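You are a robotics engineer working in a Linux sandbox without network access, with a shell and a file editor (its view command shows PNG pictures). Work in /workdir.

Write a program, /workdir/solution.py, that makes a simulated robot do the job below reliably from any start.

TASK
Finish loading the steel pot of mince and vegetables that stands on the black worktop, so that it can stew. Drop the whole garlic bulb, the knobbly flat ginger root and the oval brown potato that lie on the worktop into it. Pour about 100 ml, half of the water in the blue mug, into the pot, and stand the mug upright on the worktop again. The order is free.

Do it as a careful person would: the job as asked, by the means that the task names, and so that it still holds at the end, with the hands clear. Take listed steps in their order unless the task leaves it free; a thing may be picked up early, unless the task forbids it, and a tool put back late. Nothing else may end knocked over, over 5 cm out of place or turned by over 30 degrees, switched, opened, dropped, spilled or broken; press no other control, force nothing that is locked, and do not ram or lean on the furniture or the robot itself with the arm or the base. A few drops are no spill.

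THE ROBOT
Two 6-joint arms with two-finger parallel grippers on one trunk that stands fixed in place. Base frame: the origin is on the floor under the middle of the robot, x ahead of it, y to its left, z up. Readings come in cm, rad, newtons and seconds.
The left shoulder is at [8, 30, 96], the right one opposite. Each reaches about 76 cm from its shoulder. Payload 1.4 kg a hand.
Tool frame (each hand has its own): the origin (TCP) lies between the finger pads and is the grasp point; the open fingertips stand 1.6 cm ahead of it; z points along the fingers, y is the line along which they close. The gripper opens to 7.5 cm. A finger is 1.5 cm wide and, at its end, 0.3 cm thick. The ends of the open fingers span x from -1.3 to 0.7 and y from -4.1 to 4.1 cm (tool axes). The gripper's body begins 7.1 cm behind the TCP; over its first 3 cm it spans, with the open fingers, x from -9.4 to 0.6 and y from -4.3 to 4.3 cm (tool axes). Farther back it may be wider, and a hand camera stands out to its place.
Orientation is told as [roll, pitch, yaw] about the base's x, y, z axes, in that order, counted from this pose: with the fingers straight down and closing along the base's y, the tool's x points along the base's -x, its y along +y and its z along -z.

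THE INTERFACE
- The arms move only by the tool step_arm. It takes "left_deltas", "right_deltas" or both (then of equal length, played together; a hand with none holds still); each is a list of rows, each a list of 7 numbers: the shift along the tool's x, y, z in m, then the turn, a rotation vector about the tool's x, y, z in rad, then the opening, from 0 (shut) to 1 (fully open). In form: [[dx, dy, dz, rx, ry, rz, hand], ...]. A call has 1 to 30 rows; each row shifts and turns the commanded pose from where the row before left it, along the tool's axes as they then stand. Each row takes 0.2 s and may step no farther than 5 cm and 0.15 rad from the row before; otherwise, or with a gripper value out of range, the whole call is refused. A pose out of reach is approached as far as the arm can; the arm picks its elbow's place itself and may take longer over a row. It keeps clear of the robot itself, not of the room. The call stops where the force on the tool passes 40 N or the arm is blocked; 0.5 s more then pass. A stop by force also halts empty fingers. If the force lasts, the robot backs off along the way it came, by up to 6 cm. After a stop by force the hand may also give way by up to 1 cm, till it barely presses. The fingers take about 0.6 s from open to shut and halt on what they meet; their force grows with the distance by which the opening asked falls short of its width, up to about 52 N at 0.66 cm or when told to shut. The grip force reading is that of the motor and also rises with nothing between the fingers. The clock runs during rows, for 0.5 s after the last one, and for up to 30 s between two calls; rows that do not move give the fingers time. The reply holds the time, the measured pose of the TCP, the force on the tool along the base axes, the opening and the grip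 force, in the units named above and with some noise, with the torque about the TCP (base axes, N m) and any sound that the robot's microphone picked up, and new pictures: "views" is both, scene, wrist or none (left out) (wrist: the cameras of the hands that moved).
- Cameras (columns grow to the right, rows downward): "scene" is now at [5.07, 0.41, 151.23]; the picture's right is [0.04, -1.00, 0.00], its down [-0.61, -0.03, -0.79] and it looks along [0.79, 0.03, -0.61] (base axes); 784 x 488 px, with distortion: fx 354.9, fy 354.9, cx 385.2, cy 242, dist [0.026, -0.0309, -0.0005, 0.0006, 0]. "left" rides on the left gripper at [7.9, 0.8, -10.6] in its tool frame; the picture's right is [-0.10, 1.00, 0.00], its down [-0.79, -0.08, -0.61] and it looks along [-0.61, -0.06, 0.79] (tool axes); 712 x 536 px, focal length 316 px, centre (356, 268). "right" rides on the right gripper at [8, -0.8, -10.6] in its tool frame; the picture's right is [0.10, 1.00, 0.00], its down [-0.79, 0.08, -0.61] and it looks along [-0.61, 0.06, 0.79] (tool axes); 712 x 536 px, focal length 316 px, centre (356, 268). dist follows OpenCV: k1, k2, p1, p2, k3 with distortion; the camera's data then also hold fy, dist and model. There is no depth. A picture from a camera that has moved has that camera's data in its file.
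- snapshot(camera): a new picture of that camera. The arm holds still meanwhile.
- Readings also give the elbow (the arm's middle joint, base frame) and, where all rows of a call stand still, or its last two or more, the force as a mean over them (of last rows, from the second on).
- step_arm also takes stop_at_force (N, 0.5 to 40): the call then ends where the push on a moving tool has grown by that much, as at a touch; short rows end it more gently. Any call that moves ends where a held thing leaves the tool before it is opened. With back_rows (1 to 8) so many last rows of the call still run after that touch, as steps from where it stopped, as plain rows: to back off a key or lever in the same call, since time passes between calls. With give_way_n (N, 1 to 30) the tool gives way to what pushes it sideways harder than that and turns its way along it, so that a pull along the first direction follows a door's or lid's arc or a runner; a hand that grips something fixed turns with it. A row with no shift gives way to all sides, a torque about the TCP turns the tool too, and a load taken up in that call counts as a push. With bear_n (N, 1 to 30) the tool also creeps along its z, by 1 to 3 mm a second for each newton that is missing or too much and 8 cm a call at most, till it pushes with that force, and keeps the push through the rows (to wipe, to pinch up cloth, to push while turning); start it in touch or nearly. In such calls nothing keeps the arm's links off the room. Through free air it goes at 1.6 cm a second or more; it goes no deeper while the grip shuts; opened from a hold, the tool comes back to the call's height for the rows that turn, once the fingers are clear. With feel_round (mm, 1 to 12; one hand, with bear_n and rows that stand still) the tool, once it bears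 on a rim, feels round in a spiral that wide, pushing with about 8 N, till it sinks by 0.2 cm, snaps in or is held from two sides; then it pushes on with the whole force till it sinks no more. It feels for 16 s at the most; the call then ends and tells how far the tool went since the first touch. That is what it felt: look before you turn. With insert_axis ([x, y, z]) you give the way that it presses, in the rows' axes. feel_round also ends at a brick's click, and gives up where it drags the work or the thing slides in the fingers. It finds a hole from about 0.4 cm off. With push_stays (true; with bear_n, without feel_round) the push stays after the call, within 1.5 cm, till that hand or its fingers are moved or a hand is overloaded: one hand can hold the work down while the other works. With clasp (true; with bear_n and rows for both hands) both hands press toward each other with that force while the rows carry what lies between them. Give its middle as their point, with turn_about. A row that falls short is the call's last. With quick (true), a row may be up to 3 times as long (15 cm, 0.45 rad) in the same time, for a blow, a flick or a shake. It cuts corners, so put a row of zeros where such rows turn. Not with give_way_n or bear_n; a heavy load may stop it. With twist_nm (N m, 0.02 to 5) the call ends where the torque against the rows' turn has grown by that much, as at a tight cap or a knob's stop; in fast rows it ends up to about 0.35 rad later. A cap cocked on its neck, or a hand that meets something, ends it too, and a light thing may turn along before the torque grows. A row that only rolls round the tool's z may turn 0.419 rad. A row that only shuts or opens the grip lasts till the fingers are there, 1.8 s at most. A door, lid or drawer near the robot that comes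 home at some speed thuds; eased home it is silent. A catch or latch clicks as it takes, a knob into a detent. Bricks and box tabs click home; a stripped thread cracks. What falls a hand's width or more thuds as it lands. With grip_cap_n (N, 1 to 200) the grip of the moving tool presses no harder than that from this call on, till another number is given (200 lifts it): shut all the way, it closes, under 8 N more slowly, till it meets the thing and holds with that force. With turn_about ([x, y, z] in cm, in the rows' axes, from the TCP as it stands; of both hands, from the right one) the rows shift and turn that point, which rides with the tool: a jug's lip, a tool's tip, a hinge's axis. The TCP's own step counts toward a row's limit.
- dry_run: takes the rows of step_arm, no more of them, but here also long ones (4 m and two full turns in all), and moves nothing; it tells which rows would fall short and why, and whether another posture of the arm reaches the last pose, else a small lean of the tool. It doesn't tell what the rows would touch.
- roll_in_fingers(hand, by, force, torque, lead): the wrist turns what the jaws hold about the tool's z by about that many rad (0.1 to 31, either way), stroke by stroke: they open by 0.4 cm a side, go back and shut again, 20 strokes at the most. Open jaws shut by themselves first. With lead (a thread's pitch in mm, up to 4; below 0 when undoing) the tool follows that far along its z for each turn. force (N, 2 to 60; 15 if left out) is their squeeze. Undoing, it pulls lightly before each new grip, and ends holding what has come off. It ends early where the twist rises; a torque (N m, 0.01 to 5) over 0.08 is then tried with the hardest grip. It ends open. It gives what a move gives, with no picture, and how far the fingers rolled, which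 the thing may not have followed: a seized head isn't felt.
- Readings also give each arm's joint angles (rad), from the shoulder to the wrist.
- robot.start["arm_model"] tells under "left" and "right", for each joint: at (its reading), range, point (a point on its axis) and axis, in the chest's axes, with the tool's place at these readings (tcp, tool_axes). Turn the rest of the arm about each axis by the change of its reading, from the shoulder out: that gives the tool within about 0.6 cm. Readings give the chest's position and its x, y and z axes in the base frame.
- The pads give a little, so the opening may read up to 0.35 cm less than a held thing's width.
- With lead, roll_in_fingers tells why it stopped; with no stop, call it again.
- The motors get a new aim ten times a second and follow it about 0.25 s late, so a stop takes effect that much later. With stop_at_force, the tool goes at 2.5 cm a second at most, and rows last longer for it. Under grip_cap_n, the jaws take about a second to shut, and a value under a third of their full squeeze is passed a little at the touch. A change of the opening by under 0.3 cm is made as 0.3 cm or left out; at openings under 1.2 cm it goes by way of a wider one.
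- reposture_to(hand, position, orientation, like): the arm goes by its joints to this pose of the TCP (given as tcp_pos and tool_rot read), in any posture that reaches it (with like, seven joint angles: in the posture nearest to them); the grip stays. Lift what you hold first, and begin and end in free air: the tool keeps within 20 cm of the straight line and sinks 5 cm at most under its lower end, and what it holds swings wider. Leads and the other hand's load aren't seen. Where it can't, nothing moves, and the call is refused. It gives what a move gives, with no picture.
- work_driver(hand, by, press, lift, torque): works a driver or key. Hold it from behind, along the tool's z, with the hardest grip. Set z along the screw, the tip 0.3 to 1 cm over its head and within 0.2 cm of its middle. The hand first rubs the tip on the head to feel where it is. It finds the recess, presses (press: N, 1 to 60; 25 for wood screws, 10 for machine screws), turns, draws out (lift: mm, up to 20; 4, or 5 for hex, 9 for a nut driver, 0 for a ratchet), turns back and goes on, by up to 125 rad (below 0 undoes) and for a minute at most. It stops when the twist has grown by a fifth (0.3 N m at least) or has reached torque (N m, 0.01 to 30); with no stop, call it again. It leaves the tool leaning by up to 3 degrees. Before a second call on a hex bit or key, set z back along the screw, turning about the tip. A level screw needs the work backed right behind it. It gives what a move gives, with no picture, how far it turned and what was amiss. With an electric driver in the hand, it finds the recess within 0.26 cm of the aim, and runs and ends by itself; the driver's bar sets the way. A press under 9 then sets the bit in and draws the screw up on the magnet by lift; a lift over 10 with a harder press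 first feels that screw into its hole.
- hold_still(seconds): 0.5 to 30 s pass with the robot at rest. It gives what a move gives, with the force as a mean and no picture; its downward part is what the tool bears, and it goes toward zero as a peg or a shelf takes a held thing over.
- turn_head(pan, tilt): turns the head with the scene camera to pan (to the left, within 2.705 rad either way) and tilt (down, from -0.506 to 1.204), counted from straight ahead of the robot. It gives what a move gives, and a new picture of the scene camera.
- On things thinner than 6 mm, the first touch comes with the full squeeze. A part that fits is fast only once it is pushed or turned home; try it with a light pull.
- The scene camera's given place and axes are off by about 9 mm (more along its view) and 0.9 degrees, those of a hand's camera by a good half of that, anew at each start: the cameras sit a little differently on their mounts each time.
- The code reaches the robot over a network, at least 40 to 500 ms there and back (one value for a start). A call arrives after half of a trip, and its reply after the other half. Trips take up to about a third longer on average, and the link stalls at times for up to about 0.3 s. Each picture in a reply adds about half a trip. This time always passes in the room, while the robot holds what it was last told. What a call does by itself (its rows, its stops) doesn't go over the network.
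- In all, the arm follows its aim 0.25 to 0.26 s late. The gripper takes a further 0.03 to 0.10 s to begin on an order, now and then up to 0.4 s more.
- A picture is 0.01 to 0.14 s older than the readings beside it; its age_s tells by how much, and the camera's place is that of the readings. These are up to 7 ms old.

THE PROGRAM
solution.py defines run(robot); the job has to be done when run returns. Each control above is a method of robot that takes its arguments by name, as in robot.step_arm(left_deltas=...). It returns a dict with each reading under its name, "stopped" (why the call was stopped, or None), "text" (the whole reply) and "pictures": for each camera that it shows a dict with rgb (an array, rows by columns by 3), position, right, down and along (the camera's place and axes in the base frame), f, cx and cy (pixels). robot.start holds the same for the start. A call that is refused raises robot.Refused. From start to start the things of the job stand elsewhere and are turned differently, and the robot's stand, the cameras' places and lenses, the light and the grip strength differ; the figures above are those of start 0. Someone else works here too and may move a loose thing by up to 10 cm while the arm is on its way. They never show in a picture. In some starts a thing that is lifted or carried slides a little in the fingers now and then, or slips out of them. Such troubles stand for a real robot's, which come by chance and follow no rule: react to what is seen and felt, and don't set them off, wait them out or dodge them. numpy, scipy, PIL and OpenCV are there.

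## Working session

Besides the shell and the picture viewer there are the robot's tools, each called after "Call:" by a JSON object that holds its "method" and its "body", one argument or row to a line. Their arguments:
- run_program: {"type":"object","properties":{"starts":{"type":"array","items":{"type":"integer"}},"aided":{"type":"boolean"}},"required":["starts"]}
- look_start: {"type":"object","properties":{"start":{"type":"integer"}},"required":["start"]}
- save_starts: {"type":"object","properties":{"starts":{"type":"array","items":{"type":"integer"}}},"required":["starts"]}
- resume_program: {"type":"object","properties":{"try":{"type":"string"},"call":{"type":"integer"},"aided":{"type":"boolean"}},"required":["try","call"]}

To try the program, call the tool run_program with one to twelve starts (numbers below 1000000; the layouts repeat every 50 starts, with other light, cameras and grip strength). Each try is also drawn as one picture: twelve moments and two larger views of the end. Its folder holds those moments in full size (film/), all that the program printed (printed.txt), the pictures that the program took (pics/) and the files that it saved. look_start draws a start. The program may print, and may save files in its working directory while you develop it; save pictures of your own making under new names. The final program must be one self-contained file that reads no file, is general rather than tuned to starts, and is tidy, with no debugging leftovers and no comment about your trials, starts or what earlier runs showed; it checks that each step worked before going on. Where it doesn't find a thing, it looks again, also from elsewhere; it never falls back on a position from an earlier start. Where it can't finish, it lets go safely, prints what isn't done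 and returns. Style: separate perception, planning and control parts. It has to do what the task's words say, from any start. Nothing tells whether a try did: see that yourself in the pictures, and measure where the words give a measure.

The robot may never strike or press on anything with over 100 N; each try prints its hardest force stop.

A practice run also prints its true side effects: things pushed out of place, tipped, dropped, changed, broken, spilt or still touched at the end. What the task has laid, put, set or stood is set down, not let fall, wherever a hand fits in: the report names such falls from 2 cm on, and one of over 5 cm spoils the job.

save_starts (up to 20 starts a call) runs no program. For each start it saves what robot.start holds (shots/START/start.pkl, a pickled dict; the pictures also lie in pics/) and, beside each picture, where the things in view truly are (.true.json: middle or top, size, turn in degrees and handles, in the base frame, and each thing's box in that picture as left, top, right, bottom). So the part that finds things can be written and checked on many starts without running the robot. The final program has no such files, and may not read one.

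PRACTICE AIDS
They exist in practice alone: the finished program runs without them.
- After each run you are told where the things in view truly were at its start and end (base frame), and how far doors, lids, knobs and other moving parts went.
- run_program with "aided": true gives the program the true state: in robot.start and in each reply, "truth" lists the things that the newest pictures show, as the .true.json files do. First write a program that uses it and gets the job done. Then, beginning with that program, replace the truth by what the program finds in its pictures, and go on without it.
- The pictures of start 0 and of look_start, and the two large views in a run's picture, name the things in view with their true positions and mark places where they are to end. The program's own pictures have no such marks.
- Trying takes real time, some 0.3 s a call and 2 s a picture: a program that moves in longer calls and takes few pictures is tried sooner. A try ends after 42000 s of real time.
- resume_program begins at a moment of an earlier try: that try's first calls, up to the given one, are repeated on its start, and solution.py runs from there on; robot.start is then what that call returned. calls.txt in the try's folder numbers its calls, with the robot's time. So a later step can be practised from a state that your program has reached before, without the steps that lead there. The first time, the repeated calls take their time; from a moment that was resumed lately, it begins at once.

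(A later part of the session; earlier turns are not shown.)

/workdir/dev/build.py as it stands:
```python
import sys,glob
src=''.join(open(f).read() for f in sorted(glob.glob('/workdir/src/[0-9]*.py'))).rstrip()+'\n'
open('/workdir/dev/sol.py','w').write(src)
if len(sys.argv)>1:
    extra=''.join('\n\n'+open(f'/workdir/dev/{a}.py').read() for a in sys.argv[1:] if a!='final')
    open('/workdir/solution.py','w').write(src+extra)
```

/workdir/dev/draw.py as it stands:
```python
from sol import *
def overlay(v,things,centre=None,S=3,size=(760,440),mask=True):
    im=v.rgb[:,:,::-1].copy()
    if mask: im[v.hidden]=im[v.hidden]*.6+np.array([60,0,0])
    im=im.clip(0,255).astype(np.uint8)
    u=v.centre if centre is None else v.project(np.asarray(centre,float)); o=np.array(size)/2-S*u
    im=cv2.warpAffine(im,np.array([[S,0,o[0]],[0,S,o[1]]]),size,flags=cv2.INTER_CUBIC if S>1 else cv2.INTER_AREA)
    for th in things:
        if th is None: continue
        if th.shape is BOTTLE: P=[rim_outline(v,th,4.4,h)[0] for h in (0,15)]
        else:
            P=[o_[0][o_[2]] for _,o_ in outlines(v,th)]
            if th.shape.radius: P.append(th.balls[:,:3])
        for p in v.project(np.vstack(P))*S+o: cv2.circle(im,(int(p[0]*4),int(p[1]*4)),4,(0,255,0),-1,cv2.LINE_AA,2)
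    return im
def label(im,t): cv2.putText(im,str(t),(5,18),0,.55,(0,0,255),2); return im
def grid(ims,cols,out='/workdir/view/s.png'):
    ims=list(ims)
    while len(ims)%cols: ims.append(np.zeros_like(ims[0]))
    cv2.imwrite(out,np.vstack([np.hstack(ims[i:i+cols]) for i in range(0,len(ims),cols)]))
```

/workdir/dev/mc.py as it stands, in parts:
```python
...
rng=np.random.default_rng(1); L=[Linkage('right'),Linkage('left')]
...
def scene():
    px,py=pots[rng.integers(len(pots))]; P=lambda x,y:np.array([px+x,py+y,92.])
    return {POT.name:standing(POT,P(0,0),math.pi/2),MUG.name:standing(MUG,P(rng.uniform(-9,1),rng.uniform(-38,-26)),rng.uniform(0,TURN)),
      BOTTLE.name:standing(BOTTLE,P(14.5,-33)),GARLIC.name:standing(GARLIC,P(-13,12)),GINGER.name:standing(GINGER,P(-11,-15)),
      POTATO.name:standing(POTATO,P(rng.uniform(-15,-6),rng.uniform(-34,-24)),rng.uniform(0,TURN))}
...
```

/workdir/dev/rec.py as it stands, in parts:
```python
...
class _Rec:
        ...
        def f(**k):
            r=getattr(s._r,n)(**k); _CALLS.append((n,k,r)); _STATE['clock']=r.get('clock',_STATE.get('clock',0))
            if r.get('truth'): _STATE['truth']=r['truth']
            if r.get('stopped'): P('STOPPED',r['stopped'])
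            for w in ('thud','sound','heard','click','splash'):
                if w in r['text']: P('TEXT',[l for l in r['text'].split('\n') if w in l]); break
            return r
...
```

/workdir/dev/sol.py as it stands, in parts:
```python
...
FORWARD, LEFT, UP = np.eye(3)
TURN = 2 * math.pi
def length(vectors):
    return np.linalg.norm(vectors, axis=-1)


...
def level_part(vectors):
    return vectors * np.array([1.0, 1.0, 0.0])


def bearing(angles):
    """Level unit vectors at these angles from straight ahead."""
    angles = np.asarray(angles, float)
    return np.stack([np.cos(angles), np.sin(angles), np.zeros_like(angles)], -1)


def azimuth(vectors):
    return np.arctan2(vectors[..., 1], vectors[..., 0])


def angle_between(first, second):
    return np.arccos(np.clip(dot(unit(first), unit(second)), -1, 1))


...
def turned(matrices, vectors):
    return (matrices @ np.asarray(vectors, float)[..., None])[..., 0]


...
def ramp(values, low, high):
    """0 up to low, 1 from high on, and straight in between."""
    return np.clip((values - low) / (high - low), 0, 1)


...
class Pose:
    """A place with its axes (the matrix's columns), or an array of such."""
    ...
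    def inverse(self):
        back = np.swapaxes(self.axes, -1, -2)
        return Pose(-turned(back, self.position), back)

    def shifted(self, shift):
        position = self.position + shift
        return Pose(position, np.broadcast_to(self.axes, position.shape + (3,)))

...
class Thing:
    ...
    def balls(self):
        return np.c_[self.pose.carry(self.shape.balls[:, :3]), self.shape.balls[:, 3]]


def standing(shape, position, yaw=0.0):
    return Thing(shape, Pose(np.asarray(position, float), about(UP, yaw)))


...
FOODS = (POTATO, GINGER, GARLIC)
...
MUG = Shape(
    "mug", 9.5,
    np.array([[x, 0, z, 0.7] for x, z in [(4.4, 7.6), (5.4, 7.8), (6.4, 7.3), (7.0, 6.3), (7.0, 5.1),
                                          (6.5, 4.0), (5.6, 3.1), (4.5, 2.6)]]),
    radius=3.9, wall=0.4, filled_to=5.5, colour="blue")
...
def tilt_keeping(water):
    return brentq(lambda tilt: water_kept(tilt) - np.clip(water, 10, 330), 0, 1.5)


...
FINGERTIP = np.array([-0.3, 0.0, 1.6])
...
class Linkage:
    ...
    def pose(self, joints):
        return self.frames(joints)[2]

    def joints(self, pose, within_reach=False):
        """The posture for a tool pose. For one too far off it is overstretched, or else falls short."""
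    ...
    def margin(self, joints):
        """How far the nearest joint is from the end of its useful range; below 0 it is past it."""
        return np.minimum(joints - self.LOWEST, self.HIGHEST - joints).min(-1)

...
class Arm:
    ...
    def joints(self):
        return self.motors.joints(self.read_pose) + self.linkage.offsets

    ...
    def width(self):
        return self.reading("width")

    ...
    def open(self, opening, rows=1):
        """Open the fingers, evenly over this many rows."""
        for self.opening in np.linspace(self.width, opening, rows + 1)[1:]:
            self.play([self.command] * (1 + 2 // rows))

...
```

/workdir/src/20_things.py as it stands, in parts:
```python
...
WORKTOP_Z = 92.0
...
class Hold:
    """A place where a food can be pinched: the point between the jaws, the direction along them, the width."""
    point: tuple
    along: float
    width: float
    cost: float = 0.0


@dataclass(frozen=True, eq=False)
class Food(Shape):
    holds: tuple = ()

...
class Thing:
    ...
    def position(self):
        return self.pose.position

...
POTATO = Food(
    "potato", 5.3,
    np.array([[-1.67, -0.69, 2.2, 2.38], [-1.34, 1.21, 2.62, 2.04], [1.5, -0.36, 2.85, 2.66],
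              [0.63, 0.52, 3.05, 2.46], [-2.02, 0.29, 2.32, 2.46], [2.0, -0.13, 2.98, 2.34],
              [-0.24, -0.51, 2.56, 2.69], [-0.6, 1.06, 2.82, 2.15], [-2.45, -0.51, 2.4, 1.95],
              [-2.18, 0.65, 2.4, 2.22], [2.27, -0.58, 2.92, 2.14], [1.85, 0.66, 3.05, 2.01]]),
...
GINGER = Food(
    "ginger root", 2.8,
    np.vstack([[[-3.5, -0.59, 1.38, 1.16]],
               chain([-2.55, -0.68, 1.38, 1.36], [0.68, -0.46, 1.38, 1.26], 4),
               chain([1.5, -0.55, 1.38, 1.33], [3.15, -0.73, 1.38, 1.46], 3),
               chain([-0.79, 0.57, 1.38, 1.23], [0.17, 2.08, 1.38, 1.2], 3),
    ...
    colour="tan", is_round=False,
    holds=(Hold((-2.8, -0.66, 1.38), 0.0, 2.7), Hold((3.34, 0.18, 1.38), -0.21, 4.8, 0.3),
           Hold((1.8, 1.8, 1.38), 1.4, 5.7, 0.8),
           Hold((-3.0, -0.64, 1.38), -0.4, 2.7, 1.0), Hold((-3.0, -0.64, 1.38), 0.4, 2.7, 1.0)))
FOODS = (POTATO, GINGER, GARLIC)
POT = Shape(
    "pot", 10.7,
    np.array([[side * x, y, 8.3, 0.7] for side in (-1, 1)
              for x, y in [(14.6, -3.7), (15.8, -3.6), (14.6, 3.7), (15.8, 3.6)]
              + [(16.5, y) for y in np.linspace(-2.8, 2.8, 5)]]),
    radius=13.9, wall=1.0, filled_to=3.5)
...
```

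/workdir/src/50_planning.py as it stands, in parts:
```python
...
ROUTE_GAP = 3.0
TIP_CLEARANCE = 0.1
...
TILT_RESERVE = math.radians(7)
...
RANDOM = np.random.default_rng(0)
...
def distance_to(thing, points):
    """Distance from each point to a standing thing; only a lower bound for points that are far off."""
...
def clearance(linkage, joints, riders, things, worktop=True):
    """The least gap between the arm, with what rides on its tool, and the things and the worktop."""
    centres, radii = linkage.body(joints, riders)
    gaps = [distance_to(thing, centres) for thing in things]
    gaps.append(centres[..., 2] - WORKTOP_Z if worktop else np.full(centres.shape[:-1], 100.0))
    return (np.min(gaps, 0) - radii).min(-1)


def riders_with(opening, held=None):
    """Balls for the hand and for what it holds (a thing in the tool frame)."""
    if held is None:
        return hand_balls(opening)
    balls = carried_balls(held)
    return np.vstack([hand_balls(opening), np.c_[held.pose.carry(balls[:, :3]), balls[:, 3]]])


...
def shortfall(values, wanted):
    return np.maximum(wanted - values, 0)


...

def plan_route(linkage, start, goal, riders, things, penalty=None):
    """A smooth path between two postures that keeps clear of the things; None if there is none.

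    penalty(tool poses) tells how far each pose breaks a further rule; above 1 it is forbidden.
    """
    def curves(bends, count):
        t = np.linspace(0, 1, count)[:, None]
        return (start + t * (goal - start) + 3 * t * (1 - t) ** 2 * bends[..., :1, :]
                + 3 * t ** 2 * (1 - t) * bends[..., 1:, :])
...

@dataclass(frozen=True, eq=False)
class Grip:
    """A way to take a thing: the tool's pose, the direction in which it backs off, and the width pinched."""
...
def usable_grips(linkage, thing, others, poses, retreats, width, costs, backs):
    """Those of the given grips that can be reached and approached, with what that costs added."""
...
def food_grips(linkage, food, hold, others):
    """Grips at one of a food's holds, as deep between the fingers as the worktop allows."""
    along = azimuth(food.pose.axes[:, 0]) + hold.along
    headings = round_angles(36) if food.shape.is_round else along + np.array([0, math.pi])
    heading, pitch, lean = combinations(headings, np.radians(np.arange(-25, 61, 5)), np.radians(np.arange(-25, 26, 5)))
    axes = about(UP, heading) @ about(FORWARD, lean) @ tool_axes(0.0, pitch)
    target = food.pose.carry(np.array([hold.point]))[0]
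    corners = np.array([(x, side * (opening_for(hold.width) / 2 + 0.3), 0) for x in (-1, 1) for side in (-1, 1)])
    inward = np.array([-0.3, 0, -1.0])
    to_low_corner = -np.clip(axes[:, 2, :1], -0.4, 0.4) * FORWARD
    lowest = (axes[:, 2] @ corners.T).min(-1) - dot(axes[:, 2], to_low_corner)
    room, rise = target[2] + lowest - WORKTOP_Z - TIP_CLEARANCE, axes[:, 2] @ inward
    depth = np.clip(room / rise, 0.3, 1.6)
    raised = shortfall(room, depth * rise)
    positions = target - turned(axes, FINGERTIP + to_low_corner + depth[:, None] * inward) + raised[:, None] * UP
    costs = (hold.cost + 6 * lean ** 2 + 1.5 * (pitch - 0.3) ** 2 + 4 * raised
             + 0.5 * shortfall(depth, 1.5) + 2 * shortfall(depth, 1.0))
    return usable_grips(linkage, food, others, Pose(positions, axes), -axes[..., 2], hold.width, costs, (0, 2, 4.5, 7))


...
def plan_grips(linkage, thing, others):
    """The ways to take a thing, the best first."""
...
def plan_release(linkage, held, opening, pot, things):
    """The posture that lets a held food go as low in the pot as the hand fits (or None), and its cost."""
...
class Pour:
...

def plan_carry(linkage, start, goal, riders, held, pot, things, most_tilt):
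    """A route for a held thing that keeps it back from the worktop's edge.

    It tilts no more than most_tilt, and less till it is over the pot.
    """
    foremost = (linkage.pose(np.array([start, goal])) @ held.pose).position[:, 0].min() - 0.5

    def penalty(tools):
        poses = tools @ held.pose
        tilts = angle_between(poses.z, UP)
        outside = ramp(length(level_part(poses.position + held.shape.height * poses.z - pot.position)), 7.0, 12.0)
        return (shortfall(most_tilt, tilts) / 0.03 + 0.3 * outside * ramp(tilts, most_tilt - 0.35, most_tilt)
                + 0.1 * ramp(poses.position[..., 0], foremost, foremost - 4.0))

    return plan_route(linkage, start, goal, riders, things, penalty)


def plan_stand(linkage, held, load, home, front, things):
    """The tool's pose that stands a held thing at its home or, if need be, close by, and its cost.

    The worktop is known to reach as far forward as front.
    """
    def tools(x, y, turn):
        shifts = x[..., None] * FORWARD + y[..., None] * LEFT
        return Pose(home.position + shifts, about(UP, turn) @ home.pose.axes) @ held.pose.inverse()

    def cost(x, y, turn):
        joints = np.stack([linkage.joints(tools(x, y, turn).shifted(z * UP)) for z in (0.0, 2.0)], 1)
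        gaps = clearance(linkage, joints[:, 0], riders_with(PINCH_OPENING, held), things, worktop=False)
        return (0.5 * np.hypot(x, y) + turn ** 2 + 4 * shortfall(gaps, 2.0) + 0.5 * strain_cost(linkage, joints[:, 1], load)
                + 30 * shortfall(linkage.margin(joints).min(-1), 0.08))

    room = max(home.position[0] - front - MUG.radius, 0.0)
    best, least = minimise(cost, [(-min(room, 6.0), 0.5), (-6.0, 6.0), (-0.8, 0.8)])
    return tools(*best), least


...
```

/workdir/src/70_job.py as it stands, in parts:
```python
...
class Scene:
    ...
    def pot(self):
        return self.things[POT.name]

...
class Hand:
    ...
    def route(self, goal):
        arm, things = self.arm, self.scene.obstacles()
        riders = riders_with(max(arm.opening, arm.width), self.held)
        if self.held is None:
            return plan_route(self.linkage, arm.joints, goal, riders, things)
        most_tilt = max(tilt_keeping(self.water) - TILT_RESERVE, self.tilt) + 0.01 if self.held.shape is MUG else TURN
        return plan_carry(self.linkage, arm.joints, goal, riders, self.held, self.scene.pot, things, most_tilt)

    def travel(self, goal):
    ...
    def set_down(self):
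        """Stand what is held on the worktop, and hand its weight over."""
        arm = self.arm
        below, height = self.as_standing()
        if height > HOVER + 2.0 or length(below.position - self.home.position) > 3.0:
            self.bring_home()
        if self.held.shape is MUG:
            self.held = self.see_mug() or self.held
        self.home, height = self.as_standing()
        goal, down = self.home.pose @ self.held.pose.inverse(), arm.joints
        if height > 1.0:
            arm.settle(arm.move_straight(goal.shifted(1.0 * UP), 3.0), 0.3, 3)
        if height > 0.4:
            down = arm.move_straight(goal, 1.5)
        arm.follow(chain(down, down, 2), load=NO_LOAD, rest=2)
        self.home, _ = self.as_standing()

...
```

```bash
cd /workdir; cp -r src src_v4; python3 - <<'E'
import re
p='src/20_things.py'; s=open(p).read()
s=s.replace('''    """A place where a food can be pinched: the point between the jaws, the direction along them, the width."""
    point: tuple
    along: float
    width: float
    cost: float = 0.0
''','''    """A place where a food can be pinched: the point between the jaws, the direction along them, the width.

    Where the jaws meet two knobs, spread is the distance between the knobs' middles.
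    """
    point: tuple
    along: float
    width: float
    spread: float = 0.0
    cost: float = 0.0
''')
s=s.replace('''    holds=(Hold((-2.8, -0.66, 1.38), 0.0, 2.7), Hold((3.34, 0.18, 1.38), -0.21, 4.8, 0.3),
           Hold((1.8, 1.8, 1.38), 1.4, 5.7, 0.8),
           Hold((-3.0, -0.64, 1.38), -0.4, 2.7, 1.0), Hold((-3.0, -0.64, 1.38), 0.4, 2.7, 1.0)))''',
'''    holds=(Hold((0.47, -0.02, 1.38), 0.14, 6.6, 4.4), Hold((-3.0, -0.64, 1.38), 0.0, 2.7, cost=1.0),
           Hold((3.34, 0.18, 1.38), -0.21, 4.8, 2.3, 1.5), Hold((1.8, 1.8, 1.38), 1.4, 5.7, 3.5, 2.0),
           Hold((-3.0, -0.64, 1.38), -0.4, 2.7, cost=2.0), Hold((-3.0, -0.64, 1.38), 0.4, 2.7, cost=2.0)))''')
open(p,'w').write(s)
p='src/50_planning.py'; s=open(p).read()
s=s.replace('''    room, rise = target[2] + lowest - WORKTOP_Z - TIP_CLEARANCE, axes[:, 2] @ inward
    depth = np.clip(room / rise, 0.3, 1.6)
    raised = shortfall(room, depth * rise)
    positions = target - turned(axes, FINGERTIP + to_low_corner + depth[:, None] * inward) + raised[:, None] * UP
    costs = (hold.cost + 6 * lean ** 2 + 1.5 * (pitch - 0.3) ** 2 + 4 * raised
             + 0.5 * shortfall(depth, 1.5) + 2 * shortfall(depth, 1.0))
    return usable_grips(linkage, food, others, Pose(positions, axes), -axes[..., 2], hold.width, costs, (0, 2, 4.5, 7))
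''','''    room, rise = target[2] + lowest - WORKTOP_Z - TIP_CLEARANCE, axes[:, 2] @ inward
    depth = np.minimum(room / rise, 1.6)
    bite = depth - hold.spread / 2 * np.abs(np.sin(lean)) / rise
    poses = Pose(target - turned(axes, FINGERTIP + to_low_corner + depth[:, None] * inward), axes)[bite > 0.2]
    costs = hold.cost + 6 * lean ** 2 + 1.5 * (pitch - 0.3) ** 2 + 0.5 * shortfall(bite, 1.5) + 2 * shortfall(bite, 1.0)
    return usable_grips(linkage, food, others, poses, -poses.z, hold.width, costs[bite > 0.2], (0, 2, 4.5, 7))
''')
open(p,'w').write(s)
E
python3 dev/build.py rec; cat > dev/g1.py <<'E'
import sys; sys.path.insert(0,'/workdir/dev')
from mc import *
for k in range(16):
    s=scene(); th=s.pop(GINGER.name); s.pop(POTATO.name); out=[]
    for l in L:
        row=[]
        for h in GINGER.holds[:3]:
            g=min(food_grips(l,th,h,list(s.values())),key=lambda g:g.cost,default=None)
            row.append('  -- ' if g is None else '%4.1f(p%2.0f l%2.0f)'%(g.cost,np.degrees(angle_between(g.pose.z,-UP)),np.degrees(np.arcsin(abs(g.pose.axes[2,1])))))
        out.append(' '.join(row))
    print(s[POT.name].position[:2],' | '.join(out))
E
python3 dev/g1.py; timeout 500 python3 dev/mc.py
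```

```text
[51.   1.2]  4.6(p50 l 5)  2.4(p40 l 0)   --  |   --   2.6(p45 l 0)   -- 
[56. 10.]  4.6(p50 l 5)  2.4(p40 l 0)   --  |  4.8(p50 l 5)  2.5(p40 l 0)   -- 
[51.   1.2]  4.6(p50 l 5)  2.4(p40 l 0)   --  |   --   2.6(p45 l 0)   -- 
[66. 10.]  4.6(p50 l 5)  2.4(p40 l 0)   --  |   --   2.5(p45 l 0)   -- 
[54.4 10. ]  4.6(p50 l 5)  2.4(p40 l 0)   --  |  4.8(p50 l 5)  2.5(p40 l 0)   -- 
[56. 10.]  4.6(p50 l 5)  2.4(p40 l 0)   --  |  4.8(p50 l 5)  2.5(p40 l 0)   -- 
[54.4 10. ]  4.6(p50 l 5)  2.4(p40 l 0)   --  |  4.8(p50 l 5)  2.5(p40 l 0)   -- 
[63.9 10. ]  4.6(p50 l 5)  2.4(p40 l 0)   --  |  5.4(p50 l 5)  2.4(p40 l 0)   -- 
[66. 10.]  4.6(p50 l 5)  2.4(p40 l 0)   --  |   --   2.5(p45 l 0)   -- 
[56.   1.9]  4.6(p50 l 5)  2.4(p40 l 0)   --  |   --   2.6(p45 l 0)   -- 
[60. 17.]  4.7(p50 l 5)  2.4(p40 l 0)   --  |  4.7(p50 l 5)  2.4(p40 l 0)   -- 
[54.4 10. ]  4.6(p50 l 5)  2.4(p40 l 0)   --  |  4.8(p50 l 5)  2.5(p40 l 0)   -- 
[60. 17.]  4.7(p50 l 5)  2.4(p40 l 0)   --  |  4.7(p50 l 5)  2.4(p40 l 0)   -- 
[66. 10.]  4.6(p50 l 5)  2.4(p40 l 0)   --  |   --   2.5(p45 l 0)   -- 
[51.   3.9]  4.6(p50 l 5)  2.4(p40 l 0)   --  |   --   2.5(p40 l 0)   -- 
[56.   1.9]  4.6(p50 l 5)  2.4(p40 l 0)   --  |   --   2.6(p45 l 0)   -- 
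potato 0.0s each Counter({6.4: 73, 0.0: 7})
  gap -1 0.5 n 25 none 7 cost>3 5
  gap 0.5 2 n 26 none 0 cost>3 4
  gap 2 4 n 15 none 0 cost>3 1
  gap 4 99 n 14 none 0 cost>3 0
ginger root 0.1s each Counter({6.6: 39, 2.7: 23, 5.7: 13, 4.8: 3, 0.0: 2})
  gap -1 0.5 n 10 none 1 cost>3 5
  gap 0.5 2 n 18 none 0 cost>3 10
  gap 2 4 n 23 none 1 cost>3 7
  gap 4 99 n 29 none 0 cost>3 2
garlic bulb 0.7s each Counter({5.4: 80})
  gap -1 0.5 n 14 none 0 cost>3 3
  gap 0.5 2 n 14 none 0 cost>3 0
  gap 2 4 n 22 none 0 cost>3 0
  gap 4 99 n 30 none 0 cost>3 0
```

```bash
cd /workdir; cat dev/replay.py dev/grab.py dev/t3.py; grep -v '  go\|learn\|patch\|mount' runs/014_start105/dbg.txt | cut -c1-200 | sed -n 1,30p
```

```text
"""replay(run_dir, hooks): run that try's own solution.py against its recorded replies."""
import pickle,os,types,sys,numpy as np
def replay(folder,patch=None):
    folder=os.path.abspath(folder); start,calls=pickle.load(open(folder+'/calls.pkl','rb'))
    os.makedirs('/tmp/rp',exist_ok=True); old=os.getcwd(); os.chdir('/tmp/rp')
    m=types.ModuleType('old'); sys.modules['old']=m
    exec(compile(open(folder+'/solution.py').read(),'old','exec'),m.__dict__)
    m._STATE['replay']=True
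    class R:
        class Refused(Exception): pass
        def __init__(s): s.start=start; s.i=0
        def __getattr__(s,n):
            def f(**k):
                c=calls[s.i]; s.i+=1
                assert c[0]==n,(s.i,c[0],n)
                return c[2]
            return f
    r=R()
    if patch: patch(m,r)
    m.run(r); os.chdir(old); return m
"""grab.py folder: pickle the inputs of the perception calls of a run (plain data) to folder/inputs.pkl"""
import sys,pickle; sys.path.insert(0,'/workdir/dev')
from replay import replay
import numpy as np
def plain(m,x):
    if isinstance(x,m.View): return ('view',dict(rgb=x.rgb.astype(np.float16),focal=x.focal,centre=x.centre,hidden=x.hidden.copy(),cam=(x.camera.position.copy(),x.camera.axes.copy())))
    if isinstance(x,m.Thing): return ('thing',x.shape.name,x.shape not in (m.POT,m.MUG,m.BOTTLE,*m.FOODS),x.pose.position.copy(),x.pose.axes.copy())
    if isinstance(x,m.Shape): return ('shape',x.name)
    if isinstance(x,list): return ('list',[plain(m,y) for y in x])
    return ('raw',x)
def grab(folder,names=('find_held_mug','find_again','find_pot','find_water','patches_in_pot','find_food','find_mug')):
    out=[]
    def patch(m,r):
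        for n in names:
            def w(f,n=n):
                def g(*a):
                    args=[plain(m,x) for x in a]; res=f(*a)
                    h=[h for h in m._STATE['job'].hands if h.held is not None]
                    out.append(dict(fn=n,i=r.i,args=args,res=plain(m,res),truth=m._STATE.get('truth'),tool=(h[0].arm.tool.position,h[0].arm.tool.axes) if h else None)); return res
                return g
            setattr(m,n,w(getattr(m,n)))
    replay(folder,patch); pickle.dump(out,open(folder+'/inputs.pkl','wb'))
def inputs(folder,fn):
    import sol
    sh={s.name:s for s in (sol.POT,sol.MUG,sol.BOTTLE,*sol.FOODS)}
    def back(x):
        if x[0]=='view':
            v=object.__new__(sol.View); d=x[1]; v.rgb=d['rgb'].astype(np.float32); v.focal=d['focal']; v.centre=d['centre']; v.hidden=d['hidden']; v.camera=sol.Pose(*d['cam']); return v
        if x[0]=='thing': return sol.Thing(sol.overturned(sh[x[1]]) if x[2] else sh[x[1]],sol.Pose(x[3],x[4]))
        if x[0]=='shape': return sh[x[1]]
        if x[0]=='list': return [back(y) for y in x[1]]
        return x[1]
    return [dict(c,args=[back(a) for a in c['args']],res=back(c['res'])) for c in pickle.load(open(folder+'/inputs.pkl','rb')) if c['fn']==fn]
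if __name__=='__main__':
    for f in sys.argv[1:]: grab(f)
import sys; sys.path.insert(0,'/workdir/dev')
import sol; from sol import *
from grab import inputs
from draw import *
np.set_printoptions(suppress=True,precision=2,linewidth=200)
def tr(c,name='mug'):
    t=c['truth']
    if isinstance(t,dict): t=t.get('things',t)
    for x in t or []:
        if x['name']==name: return x
ims=[]
for r in ('011_start14','011_start18','011_start50','011_start54'):
    f='/workdir/runs/'+r
    ws=inputs(f,'find_water'); hs=inputs(f,'find_mug')
    for c in ws[:3]:
        h=[x for x in hs if x['i']<c['i']][-1]; m=find_mug(h['args'][0]); v,mug=c['args'][:2]
        y0=azimuth(m.pose.axes[:,0]); m2=with_handles(v,standing(MUG,mug.position,y0),v.likeness('blue'),trust=1.0)
        t=tr(c) or tr(h)
        print(r,c['i'],'head %.0f hand %.0f'%(np.degrees(y0),np.degrees(azimuth(m2.pose.axes[:,0]))),'truth',t and t.get('turn',t),'eye az %.0f'%np.degrees(azimuth(mug.position-v.eye)))
        if len(ims)<12: ims.append(label(overlay(v,[m2],None,0.55,(392,295)),r+' %d'%c['i']))
grid(ims,4)
[11|25s] survey {'pot': (50.8, 4.2, 90), 'mug': (49.5, -25.5, 6), 'oil bo': (64.2, -27.4, 0), 'potato': (38.0, -22.7, 90), 'ginger': (39.6, -10.9, 0), 'garlic': (37.4, 16.1, 0)} in pot {}
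[17|42s] reached potato right q [ 12.1   2.1 109.9  55.2  13.   79. ] cost 0.72 width 6.4 pitch 18.0
[18|44s] shut 6.31 27.0
[23|56s] opened at [-3.2 -3.1  6.4] w 7.5
[25|63s] survey {'pot': (50.9, 4.2, 90), 'mug': (49.6, -25.5, 6), 'oil bo': (64.2, -27.4, 0), 'ginger': (39.6, -10.9, 0), 'garlic': (37.4, 16.1, 0)} in pot {'potato': (48.7, 1.8)}
[26|67s] survey {'pot': (50.9, 4.1, 90), 'mug': (49.6, -25.5, 6), 'oil bo': (64.2, -27.4, 0), 'ginger': (39.6, -10.9, 0), 'garlic': (37.4, 16.0, 0)} in pot {'potato': (48.7, 1.8)}
[32|84s] reached ginger root left q [-61.4  41.4  61.1  55.1  34.   53.5] cost 1.93 width 2.7 pitch 40.0
[33|86s] shut 2.25 27.2
[38|99s] opened at [-1.6   6.08  6.55] w 5.15
[40|105s] survey {'pot': (50.8, 4.1, 90), 'mug': (49.6, -25.5, 6), 'oil bo': (64.2, -27.4, 0), 'garlic': (37.4, 16.0, 0)} in pot {'potato': (48.7, 1.8), 'ginger': (52.2, 9.0)}
[41|108s] survey {'pot': (50.9, 4.2, 90), 'mug': (49.6, -25.5, 6), 'oil bo': (64.2, -27.4, 0), 'garlic': (37.4, 16.1, 0)} in pot {'potato': (48.7, 1.8), 'ginger': (52.2, 9.0)}
[50|130s] reached garlic bulb left q [-22.2  -6.8 126.8  20.3  -7.8 -16.7] cost 0.96 width 5.4 pitch 40.3
[51|132s] shut 5.36 27.4
[52|135s] MISHAP there is no free way for the garlic bulb
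[62|153s] opened at [-12.98  14.1    2.44] w 7.46
[65|162s] survey {'pot': (50.8, 4.2, 90), 'mug': (49.5, -25.4, 6), 'oil bo': (64.2, -27.4, 0), 'garlic': (37.1, 18.0, 0)} in pot {'potato': (48.7, 1.8), 'ginger': (52.2, 9.0)}
[70|179s] reached garlic bulb left q [-16.8  -4.6 122.6  28.8 -13.2 -19.5] cost 0.2 width 5.4 pitch 35.0
[71|182s] shut 5.31 26.2
[76|195s] opened at [ 6.25 -2.09  6.53] w 7.5
[78|202s] survey {'pot': (50.9, 4.1, 90), 'mug': (49.6, -25.5, 6), 'oil bo': (64.2, -27.4, 0)} in pot {'potato': (48.7, 1.8), 'ginger': (52.2, 9.0), 'garlic': (56.5, 0.7)}
[79|204s] survey {'pot': (50.9, 4.2, 90), 'mug': (49.6, -25.5, 6), 'oil bo': (64.2, -27.4, 0)} in pot {'potato': (48.7, 1.8), 'ginger': (52.2, 9.0), 'garlic': (56.5, 0.7)}
[81|212s] water 205 depth 3.58
[81|212s] pour rating right 2.6 wrist offset 0.8
[87|228s] reached mug right q [11.  13.5 89.4 42.1 -2.  -3. ] cost 0.4 width 0.7 pitch 35.0
[88|230s] shut 0.66 55.1
[89|231s] held: moved [-0.16 -0.07  0.05] [ 1.1 -0.3 -0.8] depth 2.90 w 0.66 tilt 1.1 centre [ 51.36 -25.25  96.71] truth {'centre': [51.4, -25.5, 96.8], 'tilt': 1}
[92|237s] held: moved [ 0.  0. -0.] [ 0.1 -0.  -0.1] depth 2.89 w 0.66 tilt 0.6 centre [ 51.05 -25.43  98.84] truth {'centre': [51.1, -25.6, 99.0], 'tilt': 0}
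[96|250s] held: moved [-0.03  0.01  0.04] [ 0.3 -0.7 -0.2] depth 2.93 w 0.66 tilt 38.9 centre [ 48.89  10.13 108.44] truth {'centre': [49.0, 10.0, 108.2], 'tilt': 38}
[97|253s] tipped to 38.7 is 39.2 lip [-1.21 -0.71 16.44] dir 288.0 lip angle -124.7 q [ 31.8  33.5  51.4  39.3  42.4 -11.1]
[100|262s] tipped to 58.6 is 58.1 lip [-1.21 -0.71 16.44] dir 288.0 lip angle -124.7 q [ 27.3  26.5  76.8   1.   53.3 -34.6]
```

```bash
cd /workdir; python3 - <<'E'
p='src/50_planning.py'; s=open(p).read()
a=s.index('def plan_carry('); b=s.index('def plan_stand(')
s=s[:a]+'''def spill_penalty(mug, pot, most_tilt):
    """Keeps the held mug from tilting more than most_tilt, and less till it is over the pot."""
    def penalty(tools):
        poses = tools @ mug.pose
        tilts = angle_between(poses.z, UP)
        outside = ramp(length(level_part(poses.position + MUG.height * poses.z - pot.position)), 7.0, 12.0)
        return shortfall(most_tilt, tilts) / 0.03 + 0.3 * outside * ramp(tilts, most_tilt - 0.35, most_tilt)

    return penalty


def swing_penalty(food, pot):
    """Keeps a held food, which may come to hang from the pinch, high enough over the pot's rim."""
    hanging = (length(food.balls[:, :3]) + food.balls[:, 3]).max()

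    def penalty(tools):
        offsets = tools.position - pot.top
        to_rim = np.hypot(length(level_part(offsets)) - POT.radius, offsets[..., 2])
        return 0.3 * ramp(offsets[..., 2], -2.0, 0.0) * ramp(to_rim, hanging + 2.0, hanging - 1.0)

    return penalty


def plan_carry(linkage, start, goal, riders, held, things, penalty):
    """A route for a held thing that also keeps it back from the worktop's edge."""
    foremost = (linkage.pose(np.array([start, goal])) @ held.pose).position[:, 0].min() - 0.5

    def with_edge(tools):
        return penalty(tools) + 0.1 * ramp((tools @ held.pose).position[..., 0], foremost, foremost - 4.0)

    return plan_route(linkage, start, goal, riders, things, with_edge)


'''+s[b:]
open(p,'w').write(s)
p='src/70_job.py'; s=open(p).read()
s=s.replace('''        most_tilt = max(tilt_keeping(self.water) - TILT_RESERVE, self.tilt) + 0.01 if self.held.shape is MUG else TURN
        return plan_carry(self.linkage, arm.joints, goal, riders, self.held, self.scene.pot, things, most_tilt)
''','''        if self.held.shape is MUG:
            most_tilt = max(tilt_keeping(self.water) - TILT_RESERVE, self.tilt) + 0.01
            penalty = spill_penalty(self.held, self.scene.pot, most_tilt)
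        else:
            penalty = swing_penalty(self.held, self.scene.pot)
        return plan_carry(self.linkage, arm.joints, goal, riders, self.held, things, penalty)
''')
open(p,'w').write(s)
E
python3 dev/build.py rec; cat > dev/mc2.py <<'E'
import sys; sys.path.insert(0,'/workdir/dev')
from mc import *
np.set_printoptions(suppress=True,precision=1,linewidth=200)
N=int(sys.argv[1])
for food in FOODS:
    res=[]; t0=time.time()
    for k in range(N):
        s=scene(); th=s.pop(food.name); pot=s[POT.name]
        for f in FOODS[:FOODS.index(food)]: s.pop(f.name)
        if k%2:
            t2=standing(food,th.position+rng.uniform(2,10)*bearing(rng.uniform(0,TURN)),azimuth(th.pose.axes[:,0]))
            if t2.position[0]>pot.position[0]-15 and min((distance_to(o,t2.balls[:,:3])-t2.balls[:,3]).min() for o in s.values())>1: th=t2
        O=list(s.values()); ch=[]
        for l in L:
            for g in plan_grips(l,th,O)[:1]:
                held=Thing(food,g.pose.inverse()@th.pose); rel,c=plan_release(l,held,g.opening,pot,O); ch.append((g.cost+.3*c,l,g,held,rel))
        if not ch: res.append([1,0,0,0,0,0,0]); continue
        c,l,g,held,rel=min(ch,key=lambda c:c[0])
        if rel is None: res.append([0,1,0,0,0,0,0]); continue
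        q=l.joints(g.pose.shifted(1.4*UP+.9*g.retreat)); riders=riders_with(g.width,held); t1=time.time()
        r=plan_carry(l,q,rel,riders,held,O,swing_penalty(held,pot))
        if r is None: res.append([0,0,1,0,0,0,0]); print('no route',food.name,pot.position,th.position,l.sign,np.degrees(q),np.degrees(rel)); continue
        P=l.pose(r); off=P.position-pot.top; i=np.argmin(np.abs(length(level_part(off))-POT.radius))
        res.append([0,0,0,off[i,2],clearance(l,r[8:-8],riders,O).min(),(P@held.pose).position[:,0].min()-th.position[0],time.time()-t1])
    r=np.array(res); ok=r[:,:3].sum(1)==0
    print(food.name,'fail',r[:,:3].sum(0),'over rim',np.percentile(r[ok,3],[0,50,100]),'gap',np.percentile(r[ok,4],[0,10,50]),'forward',np.percentile(r[ok,5],[0,10,50]),'t',np.percentile(r[ok,6],[50,100]),flush=True)
E
timeout 560 python3 dev/mc2.py 40
```

```text
no route potato [56. 10. 92.] [ 43.8 -18.2  92. ] 1 [-58.1  47.   53.1  36.6  29.6  40.6] [-15.7  28.9  71.2  46.7 -16.7 -23.3]
potato fail [12.  0.  1.] over rim [ 6.8  8.  23.1] gap [2.1 2.2 2.9] forward [-3.2 -2.4 -0.5] t [0.3 0.5]
no route ginger root [51.   1.2 92. ] [ 40.  -13.8  92. ] -1 [ 34.6  -7.9 122.1  31.2 -21.4 -27.9] [27.6 32.2 67.1 49.4 19.7 29.9]
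no route ginger root [56.   1.9 92. ] [ 45.  -13.1  92. ] -1 [ 30.6   1.9 113.   29.2 -19.1 -24.4] [ 35.5  40.2  54.6  49.9 -10.4 -14.4]
ginger root fail [0. 0. 2.] over rim [ 7.4 12.  16.8] gap [1.8 2.6 3.2] forward [-3.3 -1.9 -0.9] t [0.3 0.5]
garlic bulb fail [0. 0. 0.] over rim [ 5.1  5.5 10. ] gap [2.1 2.4 2.7] forward [-1.4 -1.2 -0.5] t [0.3 0.6]
```

```bash
cd /workdir; python3 - <<'E'
p='src/50_planning.py'; s=open(p).read()
a=s.index('def plan_route('); b=s.index('@dataclass(frozen=True, eq=False)\nclass Grip')
s=s[:a]+'''def arches(linkage, start, goal):
    """Bends of a path (see plan_route) that lift it off its ends, more or less steeply; the first is none."""
    ends = np.array([start, goal])
    lifted = linkage.joints(linkage.pose(ends).shifted(np.arange(4.0, 30.0, 4.0)[:, None, None] * UP), within_reach=True)
    lifts = np.clip(lifted, linkage.LOWEST, linkage.HIGHEST) - ends
    upright = (ends - ends[::-1]) / 3
    return np.concatenate([np.zeros((1, 2, 6)), lifts, lifts + upright / 2, lifts + upright])


def plan_route(linkage, start, goal, riders, things, penalty=None):
    """A smooth path between two postures that keeps clear of the things; None if there is none.

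    penalty(tool poses) tells how far each pose breaks a further rule; above 1 it is forbidden.
    """
    def curves(bends, count):
        t = np.linspace(0, 1, count)[:, None]
        return (start + t * (goal - start) + 3 * t * (1 - t) ** 2 * bends[..., :1, :]
                + 3 * t ** 2 * (1 - t) * bends[..., 1:, :])

    def faults(paths):
        poses = linkage.pose(paths)
        extra = np.zeros(paths.shape[:-1]) if penalty is None else penalty(poses)
        return clearance(linkage, paths, riders, things), linkage.margin(paths), extra, poses

    end_gap, end_margin = (values.min() for values in faults(np.array([start, goal]))[:2])
    least_gap, least_margin = min(0.6, end_gap - 0.3), min(0.0, end_margin)
    bends, spread = arches(linkage, start, goal), np.array([0.25, 0.3, 0.35, 0.35, 0.15, 0.15])
    for attempt in range(24):
        gaps, margins, extra, poses = faults(curves(bends, 26 if attempt < 8 else 60))
        costs = (3 * shortfall(gaps, ROUTE_GAP) ** 2 + 60 * (1 + attempt) * shortfall(gaps, least_gap + 0.3)
                 + 2000 * shortfall(margins, least_margin) + 40 * extra).mean(-1)
        costs += 0.08 * length(np.diff(poses.position, axis=1)).sum(-1) + (bends ** 2).sum((1, 2))
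        best = bends[np.argmin(costs)]
        path = curves(best, 60)
        gaps, margins, extra, _ = faults(path)
        safe = gaps.min() > least_gap and margins.min() > least_margin - 0.04 and extra.max() < 1
        if safe and (attempt >= 6 or (gaps.min() > ROUTE_GAP and extra.max() == 0)):
            return path
        bends = best + spread * RANDOM.normal(size=(48, 2, 6)) * RANDOM.uniform(0.05, 1.0, (48, 1, 1))
        bends[0] = best
    return None


'''+s[b:]
open(p,'w').write(s)
p='dev/mc2.py'; s=open(p).read()
s=s.replace("        if k%2:","        if min((distance_to(o,th.balls[:,:3])-th.balls[:,3]).min() for o in s.values())<1.5: continue\n        if k%2:")
open(p,'w').write(s)
E
python3 dev/build.py rec; timeout 570 python3 dev/mc2.py 90
```

```text
potato fail [0. 0. 0.] over rim [ 6.5  7.8 10.5] gap [1.8 2.5 3.2] forward [-1.  -0.7 -0.4] t [0.3 0.4]Traceback (most recent call last):
  File "/workdir/dev/mc2.py", line 26, in <module>
    r=np.array(res); ok=r[:,:3].sum(1)==0
                        ~^^^^^^
IndexError: too many indices for array: array is 1-dimensional, but 2 were indexed
```

```bash
cd /workdir; sed -i 's/for o in s.values())<1.5: continue/for o in s.values())<0.3: continue/' dev/mc2.py; timeout 570 python3 dev/mc2.py 90
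```

```text
potato fail [2. 0. 0.] over rim [ 6.6  7.6 10.4] gap [1.8 2.5 2.9] forward [-3.2 -0.9 -0.4] t [0.3 0.4]
ginger root fail [0. 0. 0.] over rim [ 6.3 11.8 19.8] gap [1.8 2.4 3.4] forward [-3.5 -2.1 -1. ] t [0.3 0.4]
garlic bulb fail [0. 0. 0.] over rim [4.9 6.  7.9] gap [2.  2.3 2.7] forward [-1.8 -1.3 -0.6] t [0.3 0.4]
```

```bash
cd /workdir; grep -v '  go\|learn\|patch\|mount' runs/014_start102/dbg.txt | cut -c1-200 | sed -n 15,60p; python3 dev/grab.py runs/014_start102 runs/014_start105 runs/014_start106 runs/014_start54 2>&1 | tail -3; sed -i "s/for r in ('011_start14','011_start18','011_start50','011_start54'):/for r in sys.argv[1:]:/; s/t and t.get('turn',t)/t and t.get('yaw',t)/" dev/t3.py; python3 dev/t3.py 014_start102 014_start105 014_start106 014_start54
```

```text
[55|143s] shut 5.36 26.7
[60|157s] opened at [ 7.19 -1.84  6.32] w 7.49
[62|164s] survey {'pot': (56.7, 9.6, 90), 'mug': (53.4, -25.9, -171), 'oil bo': (69.8, -22.6, 0)} in pot {'potato': (55.0, 8.0), 'ginger': (59.8, 14.4), 'garlic': (62.3, 6.2)}
[63|166s] survey {'pot': (56.6, 9.6, 90), 'mug': (53.5, -25.9, -171), 'oil bo': (69.8, -22.6, 0)} in pot {'potato': (55.0, 8.0), 'ginger': (59.8, 14.4), 'garlic': (62.3, 6.2)}
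[65|171s] water 205 depth 3.58
[65|171s] pour rating right 4.7 wrist offset 0.0
[70|186s] reached mug right q [ 2.6 17.1 84.7 43.5 -1.5 -2.4] cost 0.4 width 0.7 pitch 35.0
[71|188s] shut 0.73 54.1
[72|189s] held: moved [ 0.36 -0.14 -0.12] [-0.4 -1.3  0.3] depth 2.78 w 0.73 tilt 1.6 centre [ 51.24 -26.3   96.68] truth {'centre': [49.3, -25.3, 96.8], 'tilt': 1}
[78|198s] held: moved [-0.29  0.09 -2.48] [ 1.8 -1.3 -1.1] depth 0.45 w 0.34 tilt 3.1 centre [ 51.88 -26.3   97.1 ] truth {'centre': [50.3, -24.8, 96.9], 'tilt': 2}
[78|198s] MISHAP the mug has slid too far down the fingers
[80|203s] held: moved [ 0.01  0.06 -0.2 ] [ 3.  -0.3 -1.9] depth 0.46 w 0.34 tilt 4.5 centre [ 50.51 -27.17  98.2 ] truth {'centre': [48.8, -25.3, 97.8], 'tilt': 6}
[90|216s] opened at [ -3.95 -39.07  10.34] w 3.64
[93|223s] survey {'pot': (56.7, 9.6, 90), 'mug': (53.5, -25.4, -27), 'oil bo': (69.8, -22.6, 0)} in pot {'potato': (55.0, 8.0), 'ginger': (59.8, 14.4), 'garlic': (62.3, 6.2)}
[95|228s] water 203 depth 3.62
[95|228s] pour rating right 3.6 wrist offset 0.0
[100|241s] reached mug right q [11.8 18.2 83.2 43.5 -2.3 -3.5] cost 0.4 width 0.7 pitch 35.0
[101|242s] shut 0.73 54.4
[102|243s] held: moved [-0.36 -0.22 -0.01] [ 0.3 -1.1 -0.2] depth 2.89 w 0.73 tilt 1.2 centre [ 55.14 -25.89  96.75] truth {'centre': [49.3, -24.4, 96.8], 'tilt': 1}
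[105|249s] held: moved [-0.   -0.   -0.02] [-0.1 -0.2  0.1] depth 2.89 w 0.73 tilt 0.4 centre [ 54.95 -25.71  98.94] truth {'centre': [49.2, -24.3, 99.1], 'tilt': 0}
[109|263s] held: moved [-0.14  0.02  0.07] [ 1.5 -4.7 -1. ] depth 2.94 w 0.68 tilt 41.3 centre [ 53.6   13.23 108.42] truth {'centre': [48.0, 12.9, 106.9], 'tilt': 41}
[110|266s] tipped to 39.0 is 39.4 lip [-4.27 -3.11 16.21] dir 273.7 lip angle -124.3 q [ 36.7  45.4  31.4  44.5  32.  -14.4]
[112|273s] tipped to 58.6 is 58.3 lip [-4.27 -3.11 16.21] dir 273.7 lip angle -124.3 q [ 32.6  30.8  71.1  -0.2  41.4 -32.1]
[113|274s] held: moved [-0.02 -0.02  0.04] [-0.5 -0.4  0.3] depth 3.04 w 0.68 tilt 58.9 centre [ 53.36  13.38 109.05] truth {'centre': [48.1, 13.3, 107.5], 'tilt': 58}
[114|278s] tipped to 62.6 is 62.1 lip [-4.27 -3.11 16.21] dir 273.7 lip angle -124.3 q [ 32.   29.9  74.8  -6.9  42.4 -35.4]
[117|284s] waited 3.0 tilt [np.float64(62.8)] 62
[118|288s] tipped to 39.0 is 39.9 lip [-4.27 -3.11 16.21] dir 273.7 lip angle -124.3 q [ 36.8  44.9  31.6  44.8  31.9 -13.7]
[119|290s] waited 1.0 tilt [np.float64(39.9)] 39
[122|300s] held: moved [ 0.02  0.02 -0.74] [-0.1 -1.5  0.1] depth 2.33 w 0.60 tilt 1.9 centre [ 55.39 -25.59  98.91] truth {'centre': [49.8, -24.4, 98.9], 'tilt': 2}
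[130|311s] opened at [ -3.72 -31.57   8.38] w 3.59
[133|318s] survey {'pot': (56.6, 9.6, 90), 'mug': (53.6, -25.5, -27), 'oil bo': (69.8, -22.1, 0)} in pot {'potato': (55.0, 8.0), 'ginger': (59.8, 14.4), 'garlic': (62.3, 6.2)}
[135|324s] water 111 depth 6.02
Looking again: the right arm was stopped (stopped in row 6 (right hand): the held thing left the tool; the commanded pose is now the measured one).
Looking again: the right arm cannot reach that far.
Done: the three foods are in the pot, and about 100 ml of water.
014_start102 65 head -171 hand -168 truth -171.0 eye az -50
014_start102 95 head -27 hand -3 truth 178.0 eye az 33
014_start102 135 head -27 hand -3 truth -179.0 eye az 32
014_start105 81 head 6 hand 6 truth 7.0 eye az 67
014_start105 123 head 6 hand 6 truth 5.0 eye az 66
014_start106 65 head 69 hand 66 truth 65.0 eye az 2
014_start106 91 head 108 hand 102 truth 103.0 eye az 40
014_start54 61 head -27 hand 165 truth 166.0 eye az 37
014_start54 83 head -27 hand 168 truth 169.0 eye az 36
014_start54 112 head -168 hand -171 truth -170.0 eye az 71
```

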